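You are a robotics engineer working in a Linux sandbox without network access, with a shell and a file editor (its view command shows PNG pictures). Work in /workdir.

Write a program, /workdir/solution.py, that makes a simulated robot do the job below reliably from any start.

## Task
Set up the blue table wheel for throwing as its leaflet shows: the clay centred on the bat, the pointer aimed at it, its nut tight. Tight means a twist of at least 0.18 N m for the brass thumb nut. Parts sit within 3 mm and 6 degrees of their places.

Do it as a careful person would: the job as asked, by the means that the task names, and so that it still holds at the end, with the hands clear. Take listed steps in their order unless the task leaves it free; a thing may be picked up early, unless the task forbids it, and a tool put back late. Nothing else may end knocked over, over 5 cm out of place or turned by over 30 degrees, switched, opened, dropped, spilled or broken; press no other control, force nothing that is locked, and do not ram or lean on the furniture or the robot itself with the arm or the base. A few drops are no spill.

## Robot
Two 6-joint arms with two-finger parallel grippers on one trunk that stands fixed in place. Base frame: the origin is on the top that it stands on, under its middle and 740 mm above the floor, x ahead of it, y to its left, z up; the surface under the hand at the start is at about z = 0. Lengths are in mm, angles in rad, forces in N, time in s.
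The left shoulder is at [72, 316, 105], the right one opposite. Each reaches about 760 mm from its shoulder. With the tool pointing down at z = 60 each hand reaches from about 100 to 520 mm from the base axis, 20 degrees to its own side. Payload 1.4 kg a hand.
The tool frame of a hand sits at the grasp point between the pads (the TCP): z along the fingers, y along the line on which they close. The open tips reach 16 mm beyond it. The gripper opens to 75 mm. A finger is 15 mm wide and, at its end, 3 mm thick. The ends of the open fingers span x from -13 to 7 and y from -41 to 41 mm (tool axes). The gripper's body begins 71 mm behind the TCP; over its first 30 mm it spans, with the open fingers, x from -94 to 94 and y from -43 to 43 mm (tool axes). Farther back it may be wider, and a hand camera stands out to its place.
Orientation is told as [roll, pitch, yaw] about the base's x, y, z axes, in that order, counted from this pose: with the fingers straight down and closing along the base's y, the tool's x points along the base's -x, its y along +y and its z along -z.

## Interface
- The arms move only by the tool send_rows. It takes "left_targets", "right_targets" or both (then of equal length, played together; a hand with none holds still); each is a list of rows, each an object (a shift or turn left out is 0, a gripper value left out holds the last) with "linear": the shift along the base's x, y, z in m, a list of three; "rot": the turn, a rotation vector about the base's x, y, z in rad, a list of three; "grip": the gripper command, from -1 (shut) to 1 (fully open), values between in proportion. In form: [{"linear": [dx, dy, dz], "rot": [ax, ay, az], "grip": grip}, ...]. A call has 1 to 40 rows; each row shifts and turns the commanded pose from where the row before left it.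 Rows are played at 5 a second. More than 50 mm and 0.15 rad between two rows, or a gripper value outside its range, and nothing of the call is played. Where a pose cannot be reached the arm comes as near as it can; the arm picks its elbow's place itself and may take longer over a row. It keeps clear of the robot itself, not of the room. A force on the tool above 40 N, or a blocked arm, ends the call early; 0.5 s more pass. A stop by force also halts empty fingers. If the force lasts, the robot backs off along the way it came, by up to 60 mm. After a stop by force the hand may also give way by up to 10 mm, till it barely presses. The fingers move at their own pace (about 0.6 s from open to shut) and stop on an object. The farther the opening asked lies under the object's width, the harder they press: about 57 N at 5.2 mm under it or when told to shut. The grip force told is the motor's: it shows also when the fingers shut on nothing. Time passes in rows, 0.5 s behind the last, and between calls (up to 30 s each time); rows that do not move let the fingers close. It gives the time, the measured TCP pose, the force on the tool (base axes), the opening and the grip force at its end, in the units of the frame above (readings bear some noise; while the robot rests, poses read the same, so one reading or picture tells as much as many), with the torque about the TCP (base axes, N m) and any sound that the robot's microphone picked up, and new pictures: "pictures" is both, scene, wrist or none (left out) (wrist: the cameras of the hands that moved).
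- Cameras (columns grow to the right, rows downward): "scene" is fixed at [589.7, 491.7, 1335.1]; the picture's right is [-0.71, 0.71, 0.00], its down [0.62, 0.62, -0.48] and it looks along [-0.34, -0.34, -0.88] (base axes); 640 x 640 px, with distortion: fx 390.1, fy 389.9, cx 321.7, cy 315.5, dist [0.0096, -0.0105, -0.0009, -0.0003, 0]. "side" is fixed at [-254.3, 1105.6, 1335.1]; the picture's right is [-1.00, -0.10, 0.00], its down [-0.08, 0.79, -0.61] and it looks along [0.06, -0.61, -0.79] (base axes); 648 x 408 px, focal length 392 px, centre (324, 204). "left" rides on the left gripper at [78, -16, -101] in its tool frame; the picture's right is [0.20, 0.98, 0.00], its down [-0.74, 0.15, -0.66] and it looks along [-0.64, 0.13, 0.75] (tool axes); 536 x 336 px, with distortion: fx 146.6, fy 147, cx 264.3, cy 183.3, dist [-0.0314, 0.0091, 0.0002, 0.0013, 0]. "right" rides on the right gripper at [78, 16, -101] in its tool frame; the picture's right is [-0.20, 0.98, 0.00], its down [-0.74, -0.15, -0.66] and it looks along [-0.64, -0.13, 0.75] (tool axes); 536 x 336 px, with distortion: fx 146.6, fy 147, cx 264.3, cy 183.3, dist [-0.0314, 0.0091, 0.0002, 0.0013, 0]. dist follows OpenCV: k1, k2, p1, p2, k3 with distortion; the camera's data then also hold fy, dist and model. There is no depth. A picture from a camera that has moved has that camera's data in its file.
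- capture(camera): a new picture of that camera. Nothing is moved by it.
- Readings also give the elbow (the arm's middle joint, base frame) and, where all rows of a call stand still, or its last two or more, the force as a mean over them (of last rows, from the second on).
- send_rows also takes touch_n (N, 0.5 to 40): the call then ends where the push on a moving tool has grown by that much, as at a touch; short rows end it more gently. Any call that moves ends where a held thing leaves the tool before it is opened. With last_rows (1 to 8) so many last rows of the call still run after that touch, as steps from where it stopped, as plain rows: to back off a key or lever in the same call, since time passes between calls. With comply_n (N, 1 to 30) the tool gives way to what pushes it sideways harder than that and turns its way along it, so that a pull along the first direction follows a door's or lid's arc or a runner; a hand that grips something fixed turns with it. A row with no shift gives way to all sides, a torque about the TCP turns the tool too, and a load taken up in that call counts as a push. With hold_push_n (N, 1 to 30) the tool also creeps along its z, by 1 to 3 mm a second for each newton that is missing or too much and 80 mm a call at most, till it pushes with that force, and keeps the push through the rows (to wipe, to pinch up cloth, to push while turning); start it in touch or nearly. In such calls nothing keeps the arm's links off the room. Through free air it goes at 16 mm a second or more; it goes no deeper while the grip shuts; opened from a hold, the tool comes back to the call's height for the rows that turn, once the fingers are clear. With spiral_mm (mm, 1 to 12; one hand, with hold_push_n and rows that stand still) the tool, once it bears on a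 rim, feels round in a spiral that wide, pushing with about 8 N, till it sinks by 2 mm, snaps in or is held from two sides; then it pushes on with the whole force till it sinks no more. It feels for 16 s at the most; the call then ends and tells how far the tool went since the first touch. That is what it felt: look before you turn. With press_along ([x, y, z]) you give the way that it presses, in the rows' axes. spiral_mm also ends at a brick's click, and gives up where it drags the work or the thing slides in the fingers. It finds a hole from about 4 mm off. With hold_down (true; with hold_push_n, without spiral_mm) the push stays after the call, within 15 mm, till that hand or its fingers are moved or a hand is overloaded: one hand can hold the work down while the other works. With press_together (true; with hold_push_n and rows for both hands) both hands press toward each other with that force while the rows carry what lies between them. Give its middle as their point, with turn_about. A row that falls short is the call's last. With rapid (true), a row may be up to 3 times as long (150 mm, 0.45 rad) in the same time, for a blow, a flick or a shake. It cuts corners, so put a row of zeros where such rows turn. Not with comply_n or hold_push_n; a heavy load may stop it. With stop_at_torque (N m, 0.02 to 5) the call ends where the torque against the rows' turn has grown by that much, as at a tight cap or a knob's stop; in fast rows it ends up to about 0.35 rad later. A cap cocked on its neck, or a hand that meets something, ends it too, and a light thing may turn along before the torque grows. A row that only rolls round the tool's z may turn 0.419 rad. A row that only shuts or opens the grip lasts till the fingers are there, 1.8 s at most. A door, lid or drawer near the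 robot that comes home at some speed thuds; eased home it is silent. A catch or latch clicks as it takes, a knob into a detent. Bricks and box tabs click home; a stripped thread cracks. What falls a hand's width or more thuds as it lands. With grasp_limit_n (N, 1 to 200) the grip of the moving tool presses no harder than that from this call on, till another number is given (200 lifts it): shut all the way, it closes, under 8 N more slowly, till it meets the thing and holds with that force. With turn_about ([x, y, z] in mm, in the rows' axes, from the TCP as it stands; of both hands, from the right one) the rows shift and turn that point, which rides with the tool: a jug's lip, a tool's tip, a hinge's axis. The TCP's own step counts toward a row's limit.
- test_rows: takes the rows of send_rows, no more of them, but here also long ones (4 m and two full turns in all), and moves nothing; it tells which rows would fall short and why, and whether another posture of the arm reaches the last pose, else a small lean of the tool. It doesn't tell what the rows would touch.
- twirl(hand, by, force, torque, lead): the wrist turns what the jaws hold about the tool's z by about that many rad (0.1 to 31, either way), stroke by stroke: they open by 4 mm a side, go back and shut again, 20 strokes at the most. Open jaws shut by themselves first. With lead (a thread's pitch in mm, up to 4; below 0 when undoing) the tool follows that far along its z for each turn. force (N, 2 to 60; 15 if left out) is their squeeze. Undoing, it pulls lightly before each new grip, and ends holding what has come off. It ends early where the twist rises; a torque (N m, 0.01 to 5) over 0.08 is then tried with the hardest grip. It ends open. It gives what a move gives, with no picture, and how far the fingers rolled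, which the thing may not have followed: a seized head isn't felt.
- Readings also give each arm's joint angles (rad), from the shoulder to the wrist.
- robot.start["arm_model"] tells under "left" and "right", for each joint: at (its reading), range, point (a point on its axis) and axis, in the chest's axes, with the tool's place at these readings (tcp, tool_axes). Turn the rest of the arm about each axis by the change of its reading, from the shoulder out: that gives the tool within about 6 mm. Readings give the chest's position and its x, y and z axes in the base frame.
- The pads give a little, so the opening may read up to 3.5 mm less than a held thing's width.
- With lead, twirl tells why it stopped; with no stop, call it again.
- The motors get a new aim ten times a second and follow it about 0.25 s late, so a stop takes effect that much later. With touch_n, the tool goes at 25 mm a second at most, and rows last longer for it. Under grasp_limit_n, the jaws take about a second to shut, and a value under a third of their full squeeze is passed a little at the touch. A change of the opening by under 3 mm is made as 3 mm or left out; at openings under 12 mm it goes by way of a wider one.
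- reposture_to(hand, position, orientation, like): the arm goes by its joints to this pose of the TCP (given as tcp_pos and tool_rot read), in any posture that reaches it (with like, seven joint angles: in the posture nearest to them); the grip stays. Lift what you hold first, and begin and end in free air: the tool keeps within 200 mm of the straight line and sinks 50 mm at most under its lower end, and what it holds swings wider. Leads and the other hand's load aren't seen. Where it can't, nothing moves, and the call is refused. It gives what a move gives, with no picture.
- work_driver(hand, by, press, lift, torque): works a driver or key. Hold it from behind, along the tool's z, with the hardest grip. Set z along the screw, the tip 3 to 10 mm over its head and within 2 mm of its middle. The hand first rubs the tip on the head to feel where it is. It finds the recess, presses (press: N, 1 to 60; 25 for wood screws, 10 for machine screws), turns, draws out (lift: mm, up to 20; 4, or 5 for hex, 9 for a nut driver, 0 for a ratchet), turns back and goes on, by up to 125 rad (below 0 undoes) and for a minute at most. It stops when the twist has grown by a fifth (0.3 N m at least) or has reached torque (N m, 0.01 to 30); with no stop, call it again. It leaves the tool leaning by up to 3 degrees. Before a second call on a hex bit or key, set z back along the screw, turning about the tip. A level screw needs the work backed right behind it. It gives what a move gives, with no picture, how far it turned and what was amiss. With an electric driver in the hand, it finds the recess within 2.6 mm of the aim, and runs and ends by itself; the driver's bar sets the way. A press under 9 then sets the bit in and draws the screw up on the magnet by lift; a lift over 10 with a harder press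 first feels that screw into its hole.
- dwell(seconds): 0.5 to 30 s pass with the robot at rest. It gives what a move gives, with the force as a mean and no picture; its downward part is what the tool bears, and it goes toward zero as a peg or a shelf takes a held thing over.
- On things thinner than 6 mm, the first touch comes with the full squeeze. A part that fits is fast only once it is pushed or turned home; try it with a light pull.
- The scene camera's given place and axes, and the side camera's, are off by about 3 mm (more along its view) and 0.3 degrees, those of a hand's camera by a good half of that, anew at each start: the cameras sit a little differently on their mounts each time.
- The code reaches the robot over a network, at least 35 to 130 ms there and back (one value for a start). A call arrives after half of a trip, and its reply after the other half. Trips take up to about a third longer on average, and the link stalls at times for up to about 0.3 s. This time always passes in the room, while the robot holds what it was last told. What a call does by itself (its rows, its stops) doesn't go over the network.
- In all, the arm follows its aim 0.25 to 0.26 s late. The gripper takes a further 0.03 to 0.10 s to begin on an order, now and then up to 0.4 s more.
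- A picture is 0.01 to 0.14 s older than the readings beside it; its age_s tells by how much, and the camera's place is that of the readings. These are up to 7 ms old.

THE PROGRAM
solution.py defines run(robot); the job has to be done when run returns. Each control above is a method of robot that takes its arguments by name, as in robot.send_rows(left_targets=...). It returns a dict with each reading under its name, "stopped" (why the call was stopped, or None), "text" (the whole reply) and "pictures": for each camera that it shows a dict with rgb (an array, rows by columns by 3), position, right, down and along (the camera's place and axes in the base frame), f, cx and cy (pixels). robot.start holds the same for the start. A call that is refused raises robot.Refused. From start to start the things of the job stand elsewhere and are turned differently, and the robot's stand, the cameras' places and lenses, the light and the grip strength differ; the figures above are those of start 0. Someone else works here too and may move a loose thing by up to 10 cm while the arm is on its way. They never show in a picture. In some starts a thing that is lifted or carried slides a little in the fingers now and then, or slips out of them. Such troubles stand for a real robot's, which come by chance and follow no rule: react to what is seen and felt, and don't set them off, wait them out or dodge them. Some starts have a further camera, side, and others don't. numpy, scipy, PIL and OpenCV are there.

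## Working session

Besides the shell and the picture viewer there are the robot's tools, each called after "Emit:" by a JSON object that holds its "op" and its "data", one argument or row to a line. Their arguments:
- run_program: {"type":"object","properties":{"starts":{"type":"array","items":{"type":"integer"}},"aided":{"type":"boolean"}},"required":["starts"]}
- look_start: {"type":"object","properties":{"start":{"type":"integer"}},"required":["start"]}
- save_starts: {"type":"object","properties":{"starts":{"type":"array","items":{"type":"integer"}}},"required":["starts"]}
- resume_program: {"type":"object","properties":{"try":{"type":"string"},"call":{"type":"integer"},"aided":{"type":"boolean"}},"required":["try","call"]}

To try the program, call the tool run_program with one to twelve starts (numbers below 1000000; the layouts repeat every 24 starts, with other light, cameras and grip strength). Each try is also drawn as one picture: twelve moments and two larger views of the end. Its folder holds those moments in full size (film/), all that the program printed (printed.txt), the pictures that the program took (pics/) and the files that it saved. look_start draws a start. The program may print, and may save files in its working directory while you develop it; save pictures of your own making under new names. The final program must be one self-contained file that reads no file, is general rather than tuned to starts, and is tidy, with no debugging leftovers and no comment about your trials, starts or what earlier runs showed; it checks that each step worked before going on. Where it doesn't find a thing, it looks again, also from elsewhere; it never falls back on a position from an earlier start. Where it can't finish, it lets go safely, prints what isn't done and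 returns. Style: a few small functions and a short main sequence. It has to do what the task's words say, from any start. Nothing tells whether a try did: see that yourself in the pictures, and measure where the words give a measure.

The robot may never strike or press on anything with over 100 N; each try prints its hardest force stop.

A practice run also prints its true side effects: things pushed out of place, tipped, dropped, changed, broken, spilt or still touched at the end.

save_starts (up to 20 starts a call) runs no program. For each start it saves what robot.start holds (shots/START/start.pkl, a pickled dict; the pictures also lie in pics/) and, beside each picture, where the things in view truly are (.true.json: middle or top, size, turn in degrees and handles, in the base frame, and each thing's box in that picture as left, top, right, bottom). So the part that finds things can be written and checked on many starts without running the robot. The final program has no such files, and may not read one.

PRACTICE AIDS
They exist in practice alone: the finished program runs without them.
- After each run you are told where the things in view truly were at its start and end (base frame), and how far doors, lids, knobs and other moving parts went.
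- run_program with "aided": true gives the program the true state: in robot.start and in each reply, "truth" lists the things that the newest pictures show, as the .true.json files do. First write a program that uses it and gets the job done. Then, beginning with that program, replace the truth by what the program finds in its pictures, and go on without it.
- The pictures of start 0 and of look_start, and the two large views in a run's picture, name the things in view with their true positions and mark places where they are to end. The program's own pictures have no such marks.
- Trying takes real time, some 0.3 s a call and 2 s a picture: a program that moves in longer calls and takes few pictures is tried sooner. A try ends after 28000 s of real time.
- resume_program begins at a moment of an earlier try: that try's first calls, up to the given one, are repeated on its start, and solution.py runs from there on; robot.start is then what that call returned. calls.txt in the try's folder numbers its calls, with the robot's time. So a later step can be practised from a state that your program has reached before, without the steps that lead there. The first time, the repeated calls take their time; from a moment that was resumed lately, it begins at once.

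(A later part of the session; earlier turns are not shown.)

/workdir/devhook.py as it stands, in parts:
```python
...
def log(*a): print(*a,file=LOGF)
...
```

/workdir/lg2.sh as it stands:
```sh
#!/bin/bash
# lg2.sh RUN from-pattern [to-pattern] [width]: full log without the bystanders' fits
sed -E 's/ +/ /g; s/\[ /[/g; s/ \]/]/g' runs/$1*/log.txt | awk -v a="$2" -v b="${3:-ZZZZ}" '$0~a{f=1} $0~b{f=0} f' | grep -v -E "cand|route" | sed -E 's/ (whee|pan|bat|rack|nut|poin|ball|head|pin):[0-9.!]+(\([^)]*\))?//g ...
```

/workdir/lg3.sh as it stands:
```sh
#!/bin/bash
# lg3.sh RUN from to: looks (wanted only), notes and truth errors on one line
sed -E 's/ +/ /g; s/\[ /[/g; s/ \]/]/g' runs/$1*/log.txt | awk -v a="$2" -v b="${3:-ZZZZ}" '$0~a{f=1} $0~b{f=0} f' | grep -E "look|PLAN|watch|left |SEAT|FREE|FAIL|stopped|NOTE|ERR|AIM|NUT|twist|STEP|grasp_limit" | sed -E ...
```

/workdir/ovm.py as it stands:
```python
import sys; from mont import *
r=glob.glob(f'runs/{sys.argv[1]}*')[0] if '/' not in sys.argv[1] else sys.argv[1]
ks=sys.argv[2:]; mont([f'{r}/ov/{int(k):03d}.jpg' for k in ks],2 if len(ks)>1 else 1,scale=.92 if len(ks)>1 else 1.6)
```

Emit:
{"op": "run_program", "data": {
  "starts": [60,61,62,63],
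  "aided": true
}}

```text
start 60: the program ran to its end; ended at 886 s after 334 calls; force stops 1, the hardest at 46 N; side effects: none; picture: runs/031_start60/film.png
truly, at the start (base frame, mm): splash pan half middle [388.0, 450.0, 20.0], turned 0.0 degrees; splash pan half middle [380.0, 599.0, 20.0], turned 0.0 degrees; aluminium head middle [274.0, -15.0, 10.0], turned -87.0 degrees; small red bat middle [492.0, 1.0, 33.0], turned -86.0 degrees; stiff clay ball middle [219.0, -159.0, 22.0], turned -86.0 degrees; bat pin middle [340.0, -153.0, 29.0], turned -106.0 degrees; bat pin middle [383.0, -165.0, 29.0], turned -106.0 degrees; gauge post middle [431.0, -179.0, 72.0], turned -106.0 degrees; gauge pointer middle [550.0, 421.0, 8.0], turned -84.0 degrees; brass thumb nut middle [660.0, -112.0, 7.0], turned -90.0 degrees; table wheel middle [380.0, 230.0, 56.0], turned -90.0 degrees; banded barrel middle [360.0, -360.0, 37.0], turned -90.0 degrees; blue bar die middle [416.0, -270.0, 5.0], turned -90.0 degrees; red strap die middle [338.0, -270.0, 5.0], turned -90.0 degrees; clay slug middle [475.0, -355.0, 24.0], turned -90.0 degrees; white piston middle [495.0, -270.0, 19.0], turned -90.0 degrees
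truly, at the end (base frame, mm): splash pan half middle [319.0, 229.0, 86.0], turned 90.0 degrees; splash pan half middle [440.0, 230.0, 86.0], turned -90.0 degrees; aluminium head middle [380.0, 230.0, 104.0], turned -90.0 degrees; small red bat middle [385.0, 231.0, 119.0], turned -89.0 degrees; stiff clay ball middle [219.0, -159.0, 22.0], turned -86.0 degrees; bat pin middle [397.0, -220.0, 6.0], turned 13.0 degrees; gauge post middle [430.0, -182.0, 72.0], turned -104.0 degrees; gauge pointer middle [550.0, 421.0, 8.0], turned -84.0 degrees; brass thumb nut middle [660.0, -112.0, 7.0], turned -90.0 degrees; banded barrel middle [360.0, -360.0, 37.0], turned -90.0 degrees; die ring middle [265.0, -360.0, 7.0], turned -90.0 degrees; clay slug middle [475.0, -355.0, 24.0], turned -90.0 degrees; red strap die middle [338.0, -270.0, 5.0], turned -90.0 degrees; table wheel middle [380.0, 230.0, 56.0], turned -90.0 degrees; yellow coil die middle [260.0, -270.0, 5.0], turned -90.0 degrees; blue bar die middle [416.0, -270.0, 5.0], turned -90.0 degrees
FAILED first pin neither hand can take the pin to its place
FAILED second pin neither hand can take the pin to its place
FAILED bat neither hand can take the bat to its place

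start 61: the program ran to its end; ended at 1253 s after 489 calls; force stops 0; side effects: none; picture: runs/031_start61/film.png
truly, at the start (base frame, mm): splash pan half middle [384.0, 354.0, 20.0], turned 4.0 degrees; splash pan half middle [380.0, 499.0, 20.0], turned 0.0 degrees; aluminium head middle [263.0, -112.0, 10.0], turned -90.0 degrees; small red bat middle [498.0, -102.0, 33.0], turned -90.0 degrees; stiff clay ball middle [250.0, -258.0, 22.0], turned -80.0 degrees; bat pin middle [347.0, -280.0, 29.0], turned -66.0 degrees; bat pin middle [388.0, -262.0, 29.0], turned -66.0 degrees; gauge post middle [433.0, -241.0, 72.0], turned -66.0 degrees; gauge pointer middle [556.0, 266.0, 8.0], turned -99.0 degrees; brass thumb nut middle [636.0, -198.0, 7.0], turned -65.0 degrees; pin rack middle [392.0, -260.0, 15.0], turned -66.0 degrees; blue bar die middle [416.0, -370.0, 5.0], turned -90.0 degrees; red strap die middle [338.0, -370.0, 5.0], turned -90.0 degrees; white piston middle [495.0, -370.0, 19.0], turned -90.0 degrees; banded barrel middle [360.0, -460.0, 37.0], turned -90.0 degrees; table wheel middle [380.0, 130.0, 56.0], turned -90.0 degrees
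truly, at the end (base frame, mm): splash pan half middle [158.0, 193.0, 44.0], turned 63.0 degrees; splash pan half middle [442.0, 130.0, 86.0], turned -90.0 degrees; aluminium head middle [380.0, 130.0, 104.0], turned -90.0 degrees; small red bat middle [381.0, 130.0, 119.0], turned -90.0 degrees; stiff clay ball middle [250.0, -258.0, 22.0], turned -80.0 degrees; bat pin middle [402.0, -260.0, 41.0], turned -67.0 degrees; gauge post middle [482.0, 28.0, 134.0], turned -40.0 degrees; gauge pointer middle [556.0, 266.0, 8.0], turned -99.0 degrees; brass thumb nut middle [482.0, 28.0, 204.0], turned -39.0 degrees; banded barrel middle [360.0, -460.0, 37.0], turned -90.0 degrees; red strap die middle [338.0, -370.0, 5.0], turned -90.0 degrees; die ring middle [265.0, -460.0, 7.0], turned -90.0 degrees; yellow coil die middle [260.0, -370.0, 5.0], turned -90.0 degrees; blue bar die middle [416.0, -370.0, 5.0], turned -90.0 degrees; clay slug middle [475.0, -455.0, 24.0], turned -90.0 degrees; pin rack middle [392.0, -260.0, 15.0], turned -66.0 degrees
FAILED first pan half neither hand can take the pan to its place
FAILED second pin neither hand can take the pin to its place
FAILED clay the right arm was held up on its way (out of reach)
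FAILED pointer neither hand can take the pointer to its place

start 62: the program ran to its end; ended at 455 s after 159 calls; force stops 0; side effects: none; picture: runs/031_start62/film.png
truly, at the start (base frame, mm): splash pan half middle [364.0, 445.0, 20.0], turned 2.0 degrees; splash pan half middle [385.0, 599.0, 20.0], turned 4.0 degrees; aluminium head middle [271.0, -5.0, 10.0], turned -98.0 degrees; small red bat middle [498.0, -2.0, 33.0], turned -90.0 degrees; stiff clay ball middle [209.0, -157.0, 22.0], turned -73.0 degrees; bat pin middle [356.0, -168.0, 29.0], turned -89.0 degrees; bat pin middle [401.0, -168.0, 29.0], turned -89.0 degrees; gauge post middle [451.0, -167.0, 72.0], turned -89.0 degrees; gauge pointer middle [568.0, 514.0, 8.0], turned -115.0 degrees; brass thumb nut middle [629.0, -79.0, 7.0], turned -58.0 degrees; banded barrel middle [360.0, -360.0, 37.0], turned -90.0 degrees; blue bar die middle [416.0, -270.0, 5.0], turned -90.0 degrees; red strap die middle [338.0, -270.0, 5.0], turned -90.0 degrees; clay slug middle [475.0, -355.0, 24.0], turned -90.0 degrees; white piston middle [495.0, -270.0, 19.0], turned -90.0 degrees; pin rack middle [406.0, -168.0, 15.0], turned -89.0 degrees
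truly, at the end (base frame, mm): splash pan half middle [340.0, 445.0, 20.0], turned 0.0 degrees; splash pan half middle [441.0, 229.0, 86.0], turned -89.0 degrees; aluminium head middle [345.0, -14.0, 10.0], turned 56.0 degrees; small red bat middle [523.0, 6.0, 33.0], turned -93.0 degrees; stiff clay ball middle [209.0, -157.0, 22.0], turned -73.0 degrees; gauge post middle [451.0, -167.0, 72.0], turned -89.0 degrees; gauge pointer middle [568.0, 512.0, 8.0], turned -114.0 degrees; brass thumb nut middle [629.0, -79.0, 7.0], turned -58.0 degrees; banded barrel middle [360.0, -360.0, 37.0], turned -90.0 degrees; die ring middle [265.0, -360.0, 7.0], turned -90.0 degrees; clay slug middle [475.0, -355.0, 24.0], turned -90.0 degrees; red strap die middle [338.0, -270.0, 5.0], turned -90.0 degrees; yellow coil die middle [260.0, -270.0, 5.0], turned -90.0 degrees; table wheel middle [380.0, 230.0, 56.0], turned -90.0 degrees; blue bar die middle [416.0, -270.0, 5.0], turned -90.0 degrees; white piston middle [495.0, -270.0, 19.0], turned -90.0 degrees
FAILED first pan half neither hand can take the pan to its place
FAILED head neither hand can take the head to its place

start 63: the program ran to its end; ended at 555 s after 204 calls; force stops 0; side effects: none; picture: runs/031_start63/film.png
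truly, at the start (base frame, mm): splash pan half middle [311.0, 638.0, 20.0], turned 2.0 degrees; splash pan half middle [338.0, 794.0, 20.0], turned -3.0 degrees; aluminium head middle [298.0, 190.0, 10.0], turned -92.0 degrees; small red bat middle [482.0, 199.0, 33.0], turned -99.0 degrees; stiff clay ball middle [269.0, 36.0, 22.0], turned -124.0 degrees; bat pin middle [361.0, 66.0, 29.0], turned -95.0 degrees; bat pin middle [406.0, 62.0, 29.0], turned -95.0 degrees; gauge post middle [456.0, 58.0, 72.0], turned -95.0 degrees; gauge pointer middle [546.0, 676.0, 8.0], turned -94.0 degrees; brass thumb nut middle [425.0, -6.0, 7.0], turned -86.0 degrees; table wheel middle [380.0, 430.0, 56.0], turned -90.0 degrees; banded barrel middle [360.0, -160.0, 37.0], turned -90.0 degrees; bat rest middle [482.0, 199.0, 14.0], turned -99.0 degrees; clay slug middle [475.0, -155.0, 24.0], turned -90.0 degrees; green yoke middle [430.0, -475.0, 6.0], turned 0.0 degrees; die ring middle [265.0, -160.0, 7.0], turned -90.0 degrees
truly, at the end (base frame, mm): splash pan half middle [318.0, 431.0, 86.0], turned 90.0 degrees; splash pan half middle [409.0, 666.0, 20.0], turned 6.0 degrees; aluminium head middle [354.0, 294.0, 67.0], turned -20.0 degrees; small red bat middle [482.0, 199.0, 33.0], turned -99.0 degrees; stiff clay ball middle [269.0, 36.0, 22.0], turned -124.0 degrees; gauge post middle [456.0, 58.0, 72.0], turned -95.0 degrees; gauge pointer middle [546.0, 676.0, 8.0], turned -94.0 degrees; brass thumb nut middle [425.0, -6.0, 7.0], turned -86.0 degrees; table wheel middle [380.0, 430.0, 56.0], turned -90.0 degrees; green yoke middle [430.0, -475.0, 6.0], turned 0.0 degrees; screw block middle [430.0, -555.0, 18.0], turned -90.0 degrees; catch board middle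 [300.0, -585.0, 15.0], turned -90.0 degrees; banded barrel middle [360.0, -160.0, 37.0], turned -90.0 degrees; die ring middle [265.0, -160.0, 7.0], turned -90.0 degrees; leaflet middle [659.0, -320.0, 133.0], turned -90.0 degrees; clay slug middle [475.0, -155.0, 24.0], turned -90.0 degrees
FAILED second pan half neither hand can take the pan to its place
FAILED head neither hand can take the head to its place
```

```bash
cd /workdir; cat > lg4.sh <<'E'
#!/bin/bash
sed -E 's/ +/ /g; s/\[ /[/g; s/ \]/]/g' runs/$1*/log.txt | awk -v a="${2:-STEP}" -v b="${3:-ZZZZ}" '$0~a{f=1} $0~b{f=0} f' | awk '/HUNT|FOUND/{p=1; printf "\n%s",$0; next} /ERR/{if(p)printf " |%s",$0; p=0; next} {p=0} /STEP|NOTE|FAIL|PLAN|passed its limit/{printf "\n%s",substr($0,1,100)}' ; echo
E
chmod +x lg4.sh; for s in 60 61 62 63; do echo == $s; ./lg4.sh 031_start$s | grep -v FOUND | sed -E 's/(PLAN [a-z]+ [a-z]+ [-0-9.]+ [TF])[a-z]+.*/\1/'; done
```

```text
== 60

STEP first pan half
PLAN pan left 0.9 F
NOTE DROP pan [399. 509. 69.]
NOTE the pan slipped out of the fingers
 HUNT pan 3 [381. 452. 0.] 50 -> 0.84 [381.6 389.5 -2.4 -0.3 0.1 -2.4] 8s | ERR pan [1.3 0.7 -3.5 0.5 0.]
 HUNT pan 5 [384. 451. 0.] 8 -> 0.85 [383.1 388.8 2.4 -2.7 -1. -0.7] 13s | ERR pan [0.2 0.8 -1.3 2.9 0.]
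PLAN pan left 0.9 F
STEP second pan half
PLAN pan left 0.67 F
NOTE DROP pan [487. 416. 255.]
NOTE the pan slipped out of the fingers
 HUNT pan 3 [484. 352. 0.] 50 -> 0.86 [473.1 373.5 10.3 -3.3 -5.3 -26.5] 7s | ERR pan [0.8 1.1 -1.8 6.2 6.]
 HUNT pan 5 [499. 430. 0.] 8 -> 0.86 [475.6 373. 8.1 -3.9 -4. -25.3] 15s | ERR pan [2.5 1.3 -5. 5.6 6.]
PLAN pan left 0.67 F
STEP head
PLAN head left 1.0 F
NOTE DROP head [362. 81. 187.]
NOTE the head slipped out of the fingers
 HUNT head 3 [366. 75. 0.] 50 -> 0.92 [341.1 -9.1 1.2 0.7 -0.7 -177.3] 7s | ERR head [-0.5 -1.5 1.2 0.7 0.]
 HUNT head 5 [341. -9. 0.] 8 -> 0.94 [338.7 -9.7 2.3 -6.7 2.9 -165.7] 5s | ERR head [-1.9 -2.5 2.1 5. 0.]
PLAN head left 0.84 F
STEP first pin
PLAN pin left 0.83 F
NOTE DROP pin [341. -139. 88.]
NOTE the pin slipped out of the fingers
 HUNT pin 3 [343. -139. 0.] 50 -> 0.61 [398. -222.3 -5.3 43.5 81.7 -44.] 8s | ERR pin [3.4 1.1 -10.5 89.4 90.]
 HUNT pin 5 [397. -221. -0.] 8 -> 0.68 [391.5 -219.1 3.9 -77.5 62.8 77.6] 7s | ERR pin [-2.6 2.3 -1.2 89.7 90.]
PLAN pin right 0.48 T
233 t533.9 r n4 {'touch_n': 10} at [388.5 -211. 43.2] want [-0.2 -0.8 -21.6] lag [-2. 3.2 24.1] F [-
NOTE the pin cannot be reached so
 HUNT pin 3 [392. -221. 0.] 50 -> 0.65 [414.3 -270.3 7.3 125.2 4.4 -126.] 7s | ERR pin [21.6 -47.9 2.4 89.6 90.]
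 HUNT pin 5 [415. -270. 0.] 8 -> 0.59 [411. -271.5 6.4 -0.5 0. 6.7] 5s | ERR pin [17.4 -49.1 0.5 0.7 90.]
FAILED neither hand can take the pin to its place
STEP second pin
PLAN pin left 0.75 F
NOTE DROP pin [449. 159. 170.]
NOTE the pin slipped out of the fingers
 HUNT pin 3 [450. 161. 0.] 50 -> 0.75 [627.3 159.1 87.1 -61.8 76.1 61.4] 8s | ERR pin [160.9 128.4 44. 91.8 90.]
 HUNT pin 5 [627. 158. 0.] 8 -> 0.77 [631.7 156. 82.6 22.2 89.2 -23.3] 4s | ERR pin [164.7 126.8 39.4 91. 90.]
FAILED neither hand can take the pin to its place
STEP bat
PLAN bat left 1.0 F
NOTE DROP bat [311. 232. 165.]
NOTE the bat slipped out of the fingers
 HUNT bat 3 [381. 230. 0.] 50 -> 0.69 [505.4 268.8 123.2 6.3 16.6 29.5] 10s | ERR bat [124.9 39.5 8. 17.6 0.]
 HUNT bat 5 [507. 269. 0.] 8 -> 0.56 [535. 269.4 110. -20.1 16.3 -128.5] 11s | ERR bat [154.7 39.9 -5.4 20.7 0.]
PLAN bat left 0.3 F
NOTE the bat is not where it was
 HUNT bat 3 [547. 267. 0.] 50 -> 0.92 [607.4 307.1 -19.5 -30.7 43.2 -66.2] 7s | ERR bat [231.2 76.4 -136.2 49.9 0.]
 HUNT bat 5 [611. 307. -0.] 8 -> 0.56 [628.7 299. 81.2 -12. 30.1 -45.9] 9s | ERR bat [251.5 68.4 -34.5 31.6 0.]
FAILED neither hand can take the bat to its place
== 61

STEP first pan half
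PLAN pan left 0.84 F
NOTE DROP pan [298. 181. 297.]
NOTE the pan slipped out of the fingers
 HUNT pan 3 [334. 128. 0.] 50 -> 0.65 [520.2 22.1 104.3 1.3 26.2 33.1] 16s | ERR pan [338.5 -109.8 87.2 25.9 24.]
 HUNT pan 5 [497. 76. 0.] 8 -> 0.55 [557.2 34.7 72.9 7.2 19.8 31.5] 11s | ERR pan [375.9 -98.9 60.2 20.7 24.]
PLAN pan left 0.35 T
NOTE the pan is not where it was
 HUNT pan 3 [537. 87. 0.] 50 -> 0.53 [610.9 130.9 72.5 -20.9 5.1 -120.] 9s | ERR pan [287. -389.5 58.6 17.8 0.]
 HUNT pan 5 [667. 100. 0.] 8 -> 0.55 [590.1 67.3 94.9 -15.2 20.7 -75.5] 13s | ERR pan [272.7 -408.3 69.1 23.8 0.]
FAILED neither hand can take the pan to its place
STEP second pan half
PLAN pan left 0.73 F
NOTE DROP pan [390. 508. 205.]
NOTE the pan slipped out of the fingers
 HUNT pan 3 [459. 460. 0.] 50 -> 0.75 [400.6 435.3 -3.1 -0.2 1.8 -10.7] 10s | ERR pan [-4.5 -2.4 -4.3 1.8 0.]
 HUNT pan 5 [413. 496. 0.] 8 -> 0.77 [404.6 436.9 -2.2 -0.8 1.6 -13.9] 11s | ERR pan [2.9 -1.3 -4. 1.7 0.]
PLAN pan left 0.73 F
STEP head
PLAN head left 1.0 F
NOTE DROP head [261. -113. 65.]
NOTE the head slipped out of the fingers
 HUNT head 3 [261. -115. 0.] 50 -> 0.93 [260.1 -113.7 0.3 3.7 -0.8 1.3] 6s | ERR head [-1.3 0. 0.1 3.7 0.]
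 HUNT head 5 [260. -114. 0.] 8 -> 0.94 [261.6 -116.6 -0.8 0.2 4.3 178.7] 5s | ERR head [0. -1.8 -1. 2.8 0.]
PLAN head left 1.0 F
STEP first pin
PLAN pin right 0.83 F
NOTE DROP pin [410. -26. 160.]
NOTE the pin slipped out of the fingers
 HUNT pin 3 [413. -25. 0.] 50 -> 0.67 [407.4 -125. 5.7 -117.4 21.1 115.8] 9s | ERR pin [0.7 -1.5 -0.3 90.9 90.]
 HUNT pin 5 [408. -125. 0.] 8 -> 0.68 [407.6 -125.2 6.2 -115.5 19.4 118.5] 7s | ERR pin [0.7 -1.6 0.1 88.6 90.]
PLAN pin right 0.42 F
STEP second pin
PLAN pin right 0.67 F
NOTE DROP pin [399. -250. 186.]
NOTE the pin slipped out of the fingers
 HUNT pin 3 [407. -247. 0.] 50 -> 0.72 [492.6 -375.1 30.4 -0.3 -1.4 -142.1] 7s | ERR pin [92.5 -111.6 -11. 1.2 0.]
 HUNT pin 5 [493. -375. 0.] 8 -> 0.73 [491.7 -375.8 30.9 1.6 0.4 174.2] 5s | ERR pin None
FAILED neither hand can take the pin to its place
STEP bat
PLAN bat right 0.65 T
NOTE DROP bat [317. -87. 152.]
NOTE the bat slipped out of the fingers
 HUNT bat 3 [387. -84. 0.] 50 -> 0.82 [415.2 -90.8 21.1 -0.2 -16.1 -2.8] 9s | ERR bat [0. -1.7 0.4 16.1 15.]
 HUNT bat 5 [414. -91. 0.] 8 -> 0.83 [414. -89.8 21.6 0.5 -15.5 -2.2] 10s | ERR bat [-1.1 -0.9 0.9 15.5 15.]
PLAN bat right 0.31 F
STEP clay
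PLAN ball right 0.79 F
FAILED the right arm was held up on its way (out of reach)
STEP post
PLAN post right 0.84 F
NOTE DROP post [429. -247. 110.]
NOTE the post slipped out of the fingers
 HUNT post 3 [431. -246. 0.] 50 -> 0.75 [436.4 -247.8 5.8 0.8 -2.7 -60.7] 12s | ERR post [1.6 -0.6 2. 2.8 0.]
 HUNT post 5 [433. -247. 0.] 8 -> 0.7 [433.7 -247.1 5. -1. -0.4 113.8] 10s | ERR post [1. -0.4 1.3 1. 0.]
PLAN post right 0.84 F
STEP pointer
PLAN pointer left 0.51 F
NOTE the pointer is not where it was
 HUNT pointer 3 [528. -38. 0.] 50 -> 0.72 [632.9 -44.7 131. 167.1 34.6 -17.9] 23s | ERR pointer [114.7 -289.4 105.6 165.3 0.]
 HUNT pointer 5 [672. -29. 0.] 8 -> 0.75 [675.7 9. 166.8 127.1 -120.9 -5.8] 19s | ERR pointer [120.4 -295.5 151.8 174.2 0.]
FAILED neither hand can take the pointer to its place
STEP nut
PLAN nut right 0.83 F
NOTE DROP nut [614. -139. 102.]
NOTE the nut slipped out of the fingers
 HUNT nut 3 [619. -138. 0.] 50 -> 0.78 [631.5 -188.3 -0.4 -0.1 -0.8 -151.] 9s | ERR nut [-0.2 -0.8 0.1 0.7 0.]
 HUNT nut 5 [632. -188. 0.] 8 -> 0.8 [630.9 -188.1 -1.3 -0.2 -0.7 -30.5] 7s | ERR nut [-0.9 -0.6 -0.8 0.8 0.]
PLAN nut right 0.83 F
== 62

STEP first pan half
PLAN pan left 0.9 F
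NOTE DROP pan [358. 332. 305.]
NOTE the pan slipped out of the fingers
 HUNT pan 3 [394. 284. 0.] 50 -> 0.57 [618. 222.7 75. 9.7 7.1 56.3] 16s | ERR pan [226.7 -196.1 86. 11.9 0.]
 HUNT pan 5 [571. 254. 0.] 8 -> 0.57 [642.1 243.8 49.4 7.7 16.7 55.1] 10s | ERR pan [255.3 -171.9 62.5 18. 0.]
PLAN pan left -0.19 T
NOTE the pan is not where it was
 HUNT pan 3 [606. 285. 0.] 50 -> 0.66 [769.3 264.6 118.2 0.1 5.2 52.1] 8s | ERR pan [377.1 -139.3 118.8 5.2 0.]
 HUNT pan 5 [722. 303. 0.] 8 -> 0.75 [788.9 299.9 116.3 3.7 4.2 77.3] 8s | ERR pan [385.5 -129.1 120. 5.5 0.]
FAILED neither hand can take the pan to its place
STEP second pan half
PLAN pan left 0.64 F
NOTE DROP pan [431. 565. 218.]
NOTE the pan slipped out of the fingers
 HUNT pan 3 [486. 507. 0.] 50 -> 0.72 [454. 495.2 11.3 -4.4 -3.6 -10.6] 12s | ERR pan [2.4 0.4 1.3 5.3 5.]
 HUNT pan 5 [464. 557. 0.] 8 -> 0.67 [450.3 495. 11.8 -4. -3. -12.] 12s | ERR pan [0.3 -0.1 2.1 4.7 5.]
PLAN pan left 0.64 F
STEP head
PLAN head left 0.73 F
NOTE DROP head [391. 195. 177.]
NOTE the head slipped out of the fingers
 HUNT head 3 [394. 191. 0.] 50 -> 0.62 [530.6 155.7 96.4 24.3 -6.4 172.1] 10s | ERR head [183.3 170.7 94.8 17. 180.]
 HUNT head 5 [533. 155. 0.] 8 -> 0.54 [549.7 157.3 91.1 14.7 9.9 101.] 11s | ERR head [202.3 172.8 89.5 15.8 180.]
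PLAN head left 0.37 T
NOTE the head is not where it was
 HUNT head 3 [555. 158. 0.] 50 -> 0.62 [613.9 176. 76.5 -5.3 21.1 -27.6] 8s | ERR head [268.4 192.4 74.3 21.8 180.]
 HUNT head 5 [618. 176. 0.] 8 -> 0.57 [609.4 185.1 77.1 -9.7 20.5 -48.9] 10s | ERR head [263.9 201.5 74.9 22.3 180.]
FAILED neither hand can take the head to its place
== 63

STEP first pan half
PLAN pan left 0.88 F
NOTE DROP pan [321. 658. 159.]
NOTE the pan slipped out of the fingers
 HUNT pan 3 [336. 605. 0.] 50 -> 0.88 [336.6 565.2 0.9 -1.7 0. 6.9] 8s | ERR pan [0.3 3.4 -1.5 1.8 0.]
 HUNT pan 5 [329. 627. 0.] 8 -> 0.87 [337.4 566.3 -0.8 0.5 0.7 7.] 15s | ERR pan [0.9 4.2 -0.7 0.8 0.]
PLAN pan left 0.9 F
STEP second pan half
PLAN pan left 0.36 F
NOTE DROP pan [333. 575. 344.]
NOTE the pan slipped out of the fingers
 HUNT pan 3 [387. 505. 0.] 50 -> 0.6 [545.8 483.5 100.2 26.7 21.9 96.8] 15s | ERR pan [174.3 47.8 61.8 30.5 0.]
 HUNT pan 5 [504. 473. 0.] 8 -> 0.57 [551.5 508.6 107.2 24.1 7.7 140.4] 14s | ERR pan [193.3 34.8 52. 19.4 0.]
PLAN pan left 0.35 T
NOTE the pan was missed by the fingers
 HUNT pan 3 [538. 451. 0.] 50 -> 0.77 [726.8 456.7 208.4 7.4 6.8 -177.9] 9s | ERR pan [399.6 -25.9 136.7 6.3 0.]
 HUNT pan 5 [727. 394. 0.] 8 -> 0.77 [805.6 435. 200.8 -3.4 -0.8 115.7] 9s | ERR pan [421.4 -10.9 131.5 2.7 0.]
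FAILED neither hand can take the pan to its place
STEP head
PLAN head left 1.0 F
NOTE DROP head [315. 195. 90.]
NOTE the head slipped out of the fingers
 HUNT head 3 [316. 192. 0.] 50 -> 0.95 [319.9 190.1 1.9 4. -0.4 -177.3] 6s | ERR head [-1.4 -0.5 2.6 2.4 0.]
 HUNT head 5 [319. 190. 0.] 8 -> 0.96 [318.6 190. 0. 0. 0. 2.7] 7s | ERR head [-2. -0.7 0.8 0.2 0.]
PLAN head left 0.79 F
NOTE the head slipped out of the fingers
 HUNT head 3 [366. 252. 0.] 50 -> 0.58 [460.5 296.4 134.3 13. -8. -116.8] 10s | ERR head [99.5 8. 77.1 12.6 65.]
 HUNT head 5 [458. 296. 0.] 8 -> 0.47 [463.9 299. 137.7 3.2 -9.3 -52.4] 10s | ERR head [103.6 10.9 80.6 9.3 65.]
PLAN head left 1.0 F
NOTE the head is not where it was
 HUNT head 3 [460. 300. 0.] 50 -> 0.69 [634.2 330.7 61.5 -8.4 1.6 -116.] 9s | ERR head [275.7 45.7 4. 7.3 65.]
 HUNT head 5 [635. 331. 0.] 8 -> 0.69 [652.2 341.3 60.3 4.8 10.1 45.3] 8s | ERR head [294.2 56. 2.7 11. 65.]
FAILED neither hand can take the head to its place
```

```bash
cd /workdir && grep cand runs/031_start61/log.txt | sed -E 's/ +/ /g' | grep -E "pointer|nut|ball"; ./lg2.sh 031_start61 "STEP clay" "STEP post" 260 | head -8; ./lg2.sh 031_start60 "FOUND pin" "cannot be" 200 | head -24; python - <<'E'
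import cv2,glob,numpy as np
fs=sorted(glob.glob('/workdir/runs/031_start61/ov/0[01]?.jpg'))[:5]
ims=[cv2.resize(cv2.imread(f),None,fx=.6,fy=.6) for f in fs]; ims.append(ims[0]*0)
cv2.imwrite('/workdir/v/l.png',np.vstack([np.hstack(ims[:3]),np.hstack(ims[3:])]))
E
```

```text
 cand pointer [548. 239. 0. 0. 0. 70.] 0.4 0.68 3
 cand pointer [566. -37. 0. 0. 0. 180.] 0.38 0.7 4
 cand pointer [ 563. 275. 0. -0. -0. -110.] 0.37 0.57 3
 cand pointer [554. 275. 0. 0. 0. -80.] 0.35 0.48 3
 cand ball [ 248. -265. 0. 0. 0. 0.] 0.65 0.63 1
 cand nut [ 632. -205. 0. 0. 0. 0.] 0.48 0.76 4
 cand nut [560. 299. 0. 0. 0. 0.] 0.46 0.48 3
STEP clay
PLAN ball right 0.79 False [-5.6 0. 27.8 0. 140. 0.]
320 t815.7 r n23 at [255.6 -244.8 100.7] want [-207.6 -387.2 -93.9] lag [13.2 17.8 23.7] F [0.6 0.1 0.9] M [-0.02, 0.04, 0.03] w 75.0 0.0 ["right hand out of reach, approached as far as the arm can: row 20 (row 20: the arm would meet the robot's body; short by
321 t816.5 r n3 at [255.6 -244.8 100.7] want [-12.7 -17.3 -23.] lag [12.7 17.3 23.] F [-0.3 0.2 0.4] M [-0.01, 0.01, 0.01] w 75.0 0.1 ["right hand out of reach, approached as far as the arm can: row 1 (row 1: the arm would meet the robot's body; short by 8.0 m
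322 t817.4 r n3 at [255.6 -244.8 100.7] want [-12.7 -17.3 -23.] lag [12.7 17.3 23.] F [-0.2 0.4 1.] M [0.01, 0.06, 0.02] w 75.0 0.0 ["right hand out of reach, approached as far as the arm can: row 1 (row 1: the arm would meet the robot's body; short by 7.0 mm 
FAILED the right arm was held up on its way (out of reach)
323 t820.6 r n12 at [319.9 -420.9 265.8] want [64.4 -173.6 165.1] lag [2. -0.6 1.5] F [-1.4 1.1 -2.] M [-0.01, -0.01, -0.05] w 75.0 0.0 
 FOUND pin [392.3 -220. 7. -77.4 62. 78.7]
 ERR pin [-1.5 1.2 1.9 89. 90.]
PLAN pin right 0.48 True [-12.4 0. 6.2 -115.7 0. -137.9]
222 t522.8 r n40 at [388.7 -213.4 69.1] want [-8.2 17.4 -12.5] lag [0.3 0.8 1.2] F [0.1 -0.6 0.6] M [0.05, -0.02, 0.01] w 26.4 0.1 ['head pan, tilt: [0.354, 0.855]']
223 t525.1 r n9 at [391.5 -213.7 52.4] want [2.8 0.4 -16.1] lag [0.1 -0.7 -0.6] F [0.6 0.2 1.] M [0.02, 0.06, -0.01] w 26.4 0.1 ['head pan, tilt: [0.354, 0.855]']
 look224 r [0.3 -0.8 0.1 -0.1 -0. 0.1] PIN:0.68([-0.1 0.1 -0.1]1.3) post:0.29
 ERR pin [-1.6 1.3 1.8 88.7 90.]
225 t526.9 r n1 at [390.7 -214.9 50.1] want [-0.5 0.3 -1.] lag [-0.3 -0.7 -1.3] F [2.3 1. 0.9] M [0.0, 0.01, 0.02] w 26.4 0.0 ['head pan, tilt: [0.354, 0.855]']
 look226 r [-0.3 -0.1 -0.1 -0. 0. -0.1] PIN:0.76 post:0.36
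 ERR pin [-1.7 1.2 1.9 88.3 90.]
227 t528.6 r n1 at [389.6 -213.4 43.4] want [0.5 0.6 -12.9] lag [-1.2 1.1 6.3] F [-2.3 -4. 9.3] M [0.03, -0.15, -0.06] w 26.2 0.1 ['head pan, tilt: [0.354, 0.855]']
228 t529.4 r n1 at [389.5 -213.5 42.1] want [0.8 -0.8 -4.4] lag [-0.9 0.7 3.2] F [-1.5 -5.7 15.3] M [0.04, -0.21, -0.04] w 26.2 0.0 ['head pan, tilt: [0.354, 0.855]']
229 t530.1 r n1 at [389.7 -213.2 41.7] want [0.8 -0.6 -3.] lag [-0.7 0.9 2.5] F [-0.6 -7.6 20.] M [0.06, -0.25, -0.12] w 26.2 0.2 ['head pan, tilt: [0.354, 0.855]']
230 t530.9 r n1 at [389.8 -213.1 41.2] want [0.7 -0.8 -2.7] lag [-0.6 0.9 2.3] F [-3.2 -9.8 22.6] M [0.06, -0.32, -0.14] w 26.1 0.0 ['head pan, tilt: [0.354, 0.855]']
231 t531.7 r n1 at [388.9 -213.1 40.1] want [0.5 -0.7 -2.1] lag [-1.4 0.7 1.] F [-2.9 -9.3 26.1] M [0.07, -0.3, -0.13] w 26.1 0.0 ['head pan, tilt: [0.354, 0.855]']
 look232 r [1.8 -0.6 0.7 -0.1 -0.4 -0.] PIN:0.69 post:0.27
 ERR pin [-1.6 1.6 1.6 88. 90.]
233 t533.9 r n4 {'touch_n': 10} at [388.5 -211. 43.2] want [-0.2 -0.8 -21.6] lag [-2. 3.2 24.1] F [-0.3 -4. 11.7] M [0.04, -0.14, -0.06] w 26.2 0.0 @ 3 (right hand): the force on the tool passed its l
234 t535.0 r n5 {'touch_n': 10} at [388.2 -210.2 44.3] want [2.1 -3.3 -24.2] lag [-2.3 4.1 25.3] F [-0.7 -1.9 3.6] M [0.06, -0.02, -0.03] w 26.4 0.0 @ 3 (right hand): TOUCH
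235 t535.8 r n1 at [388.3 -210.2 44.3] want [0. 0. 0.] lag [0.1 0. 0.] F [-1. -2.1 3.7] M [0.02, -0.1, 0.02] w 26.4 0.0 ['head pan, tilt: [0.354, 0.855]', 'stops so far: 1, the hardest at 46 N']
236 t537.1 r n4 at [388.2 -210.7 72.7] want [0.3 0.1 32.1] lag [0.5 -0.5 -3.3] F [-0.5 0.6 -1.7] M [0.0, -0.04, 0.02] w 26.4 0.0 ['head pan, tilt: [0.354, 0.855]', 'stops so far: 1, the hardest at 46 
 FOUND pin [411.2 -271.9 3.7 -0.6 0.1 6.6]
 ERR pin [17.7 -49.6 -2.2 0.8 90.]
FAILED neither hand can take the pin to its place
```

View /workdir/v/l.png

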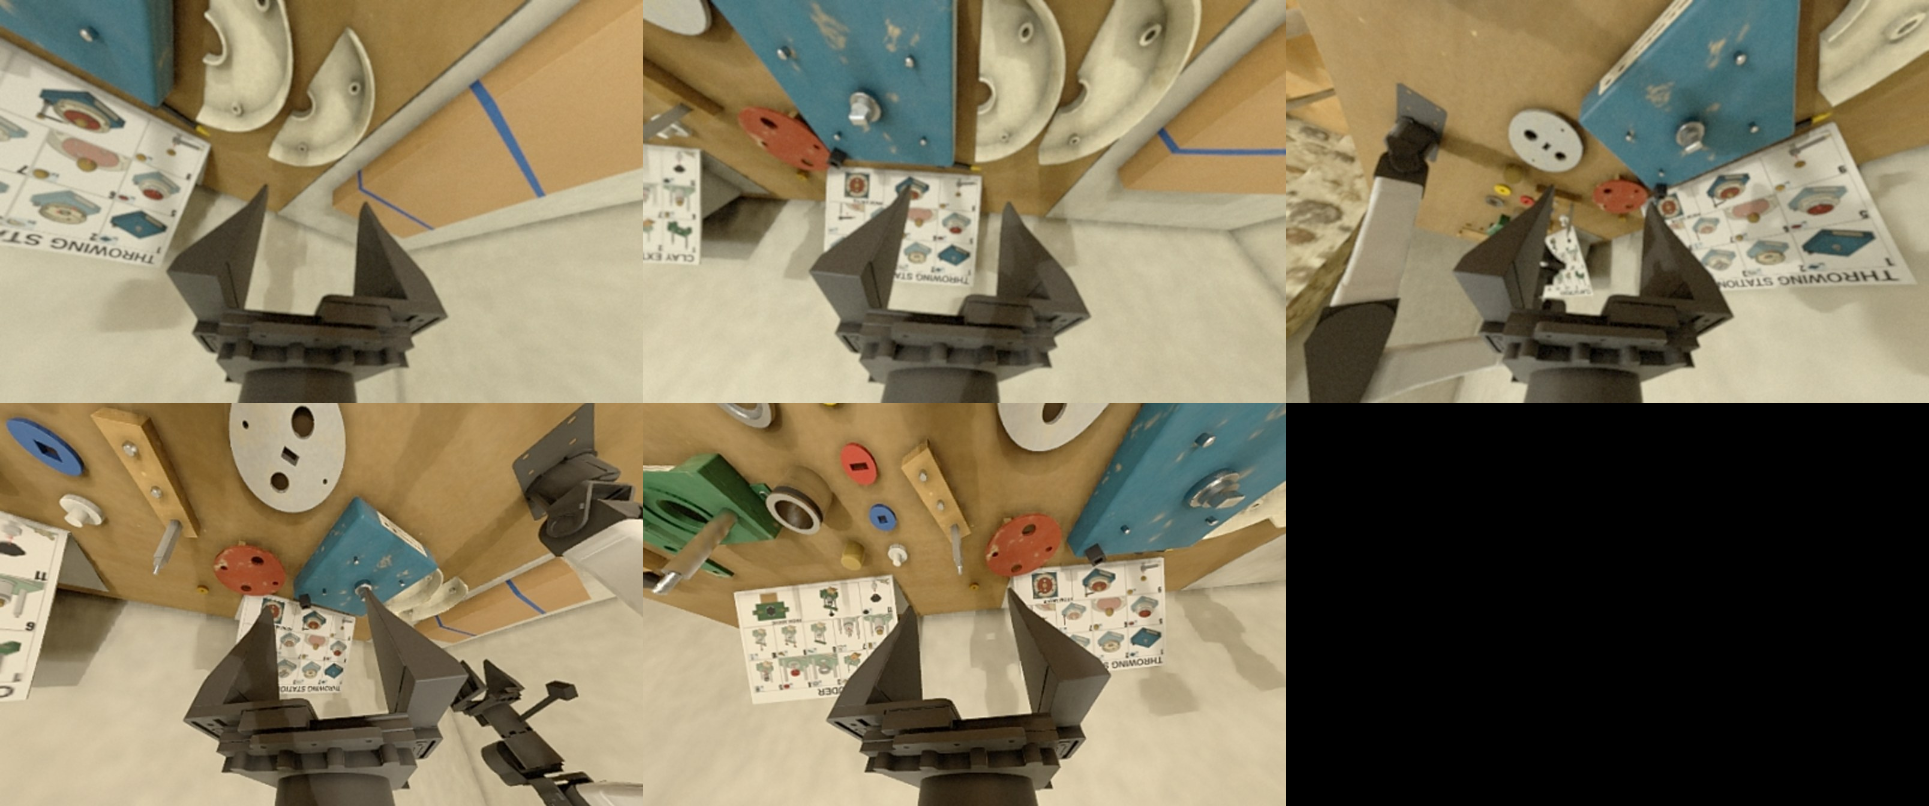

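```bash
cd /workdir && python ovm.py 031_start60 226 232; ./lg3.sh 031_start63 "STEP head" | head -30
```

```text
STEP head
PLAN head left 1.0 False [-0. -3.2 27.5 -116.4 116.4 20.5]
 look128 l HEAD:0.94 | ERR head [-2.6 -0.9 1.2 0.3 0.]
 look130 l HEAD:0.94 | ERR head [-2.6 -0.9 1.3 0.3 0.]
 look132 l HEAD:0.94 | ERR head [-2.6 -0.9 1.3 0.4 0.]
 look135 l HEAD:0.92 | ERR head [-2.6 -0.9 1.3 0.4 0.]
136 l {'grasp_limit_n': 200} w 48.4 56.2 
 look139 l HEAD*:0.91 | ERR head [-2.4 0. 1.3 0.5 0.]
NOTE DROP head [315. 195. 90.]
NOTE the head slipped out of the fingers
 watch left 4.95 [278.6 192. 183.5 0. 155. 0.]
 look144 l
 watch left 4.95 [306.5 228.4 183.5 96.7 126. -21.4]
 look146 l
 watch right 4.79 [295.1 112.9 167.8 -88.3 115. 32.1]
 look149 r | ERR head [-1.4 -0.5 2.6 2.4 0.]
 watch left 5.06 [319.4 219. 136.6 -124.7 124.7 5.4]
 look152 l
 watch right 4.71 [359.4 120.8 112.8 -121. 69.9 63.]
 look156 r | ERR head [-2. -0.7 0.8 0.2 0.] | ERR head [-2.2 -1. 0.8 0.3 0.]
PLAN head left 0.79 False [0. 2.9 27.3 119.3 119.3 -15.7]
 look160 l HEAD:0.94 | ERR head [-2.2 -1.1 0.9 0.3 0.]
 look162 l HEAD:0.94 | ERR head [-2.2 -1.1 0.9 0.3 0.]
 look164 l HEAD:0.95 | ERR head [-2.2 -1.1 0.9 0.3 0.]
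 look168 l HEAD:0.92 | ERR head [-2.2 -1.1 0.9 0.3 0.]
169 l {'grasp_limit_n': 200} w 48.4 53.1 
 look172 l HEAD*:0.92!9([-1.5 0. 4.]5.3) | ERR head [-2. -1. 1.1 5.5 6.]
173 l  w 0.0 43.4 @ 23 (left hand): the held thing left the tool; the commanded pose is now the measured one ['stopped in row 23 (left hand): the held thing left the tool
NOTE the head slipped out of the fingers
```

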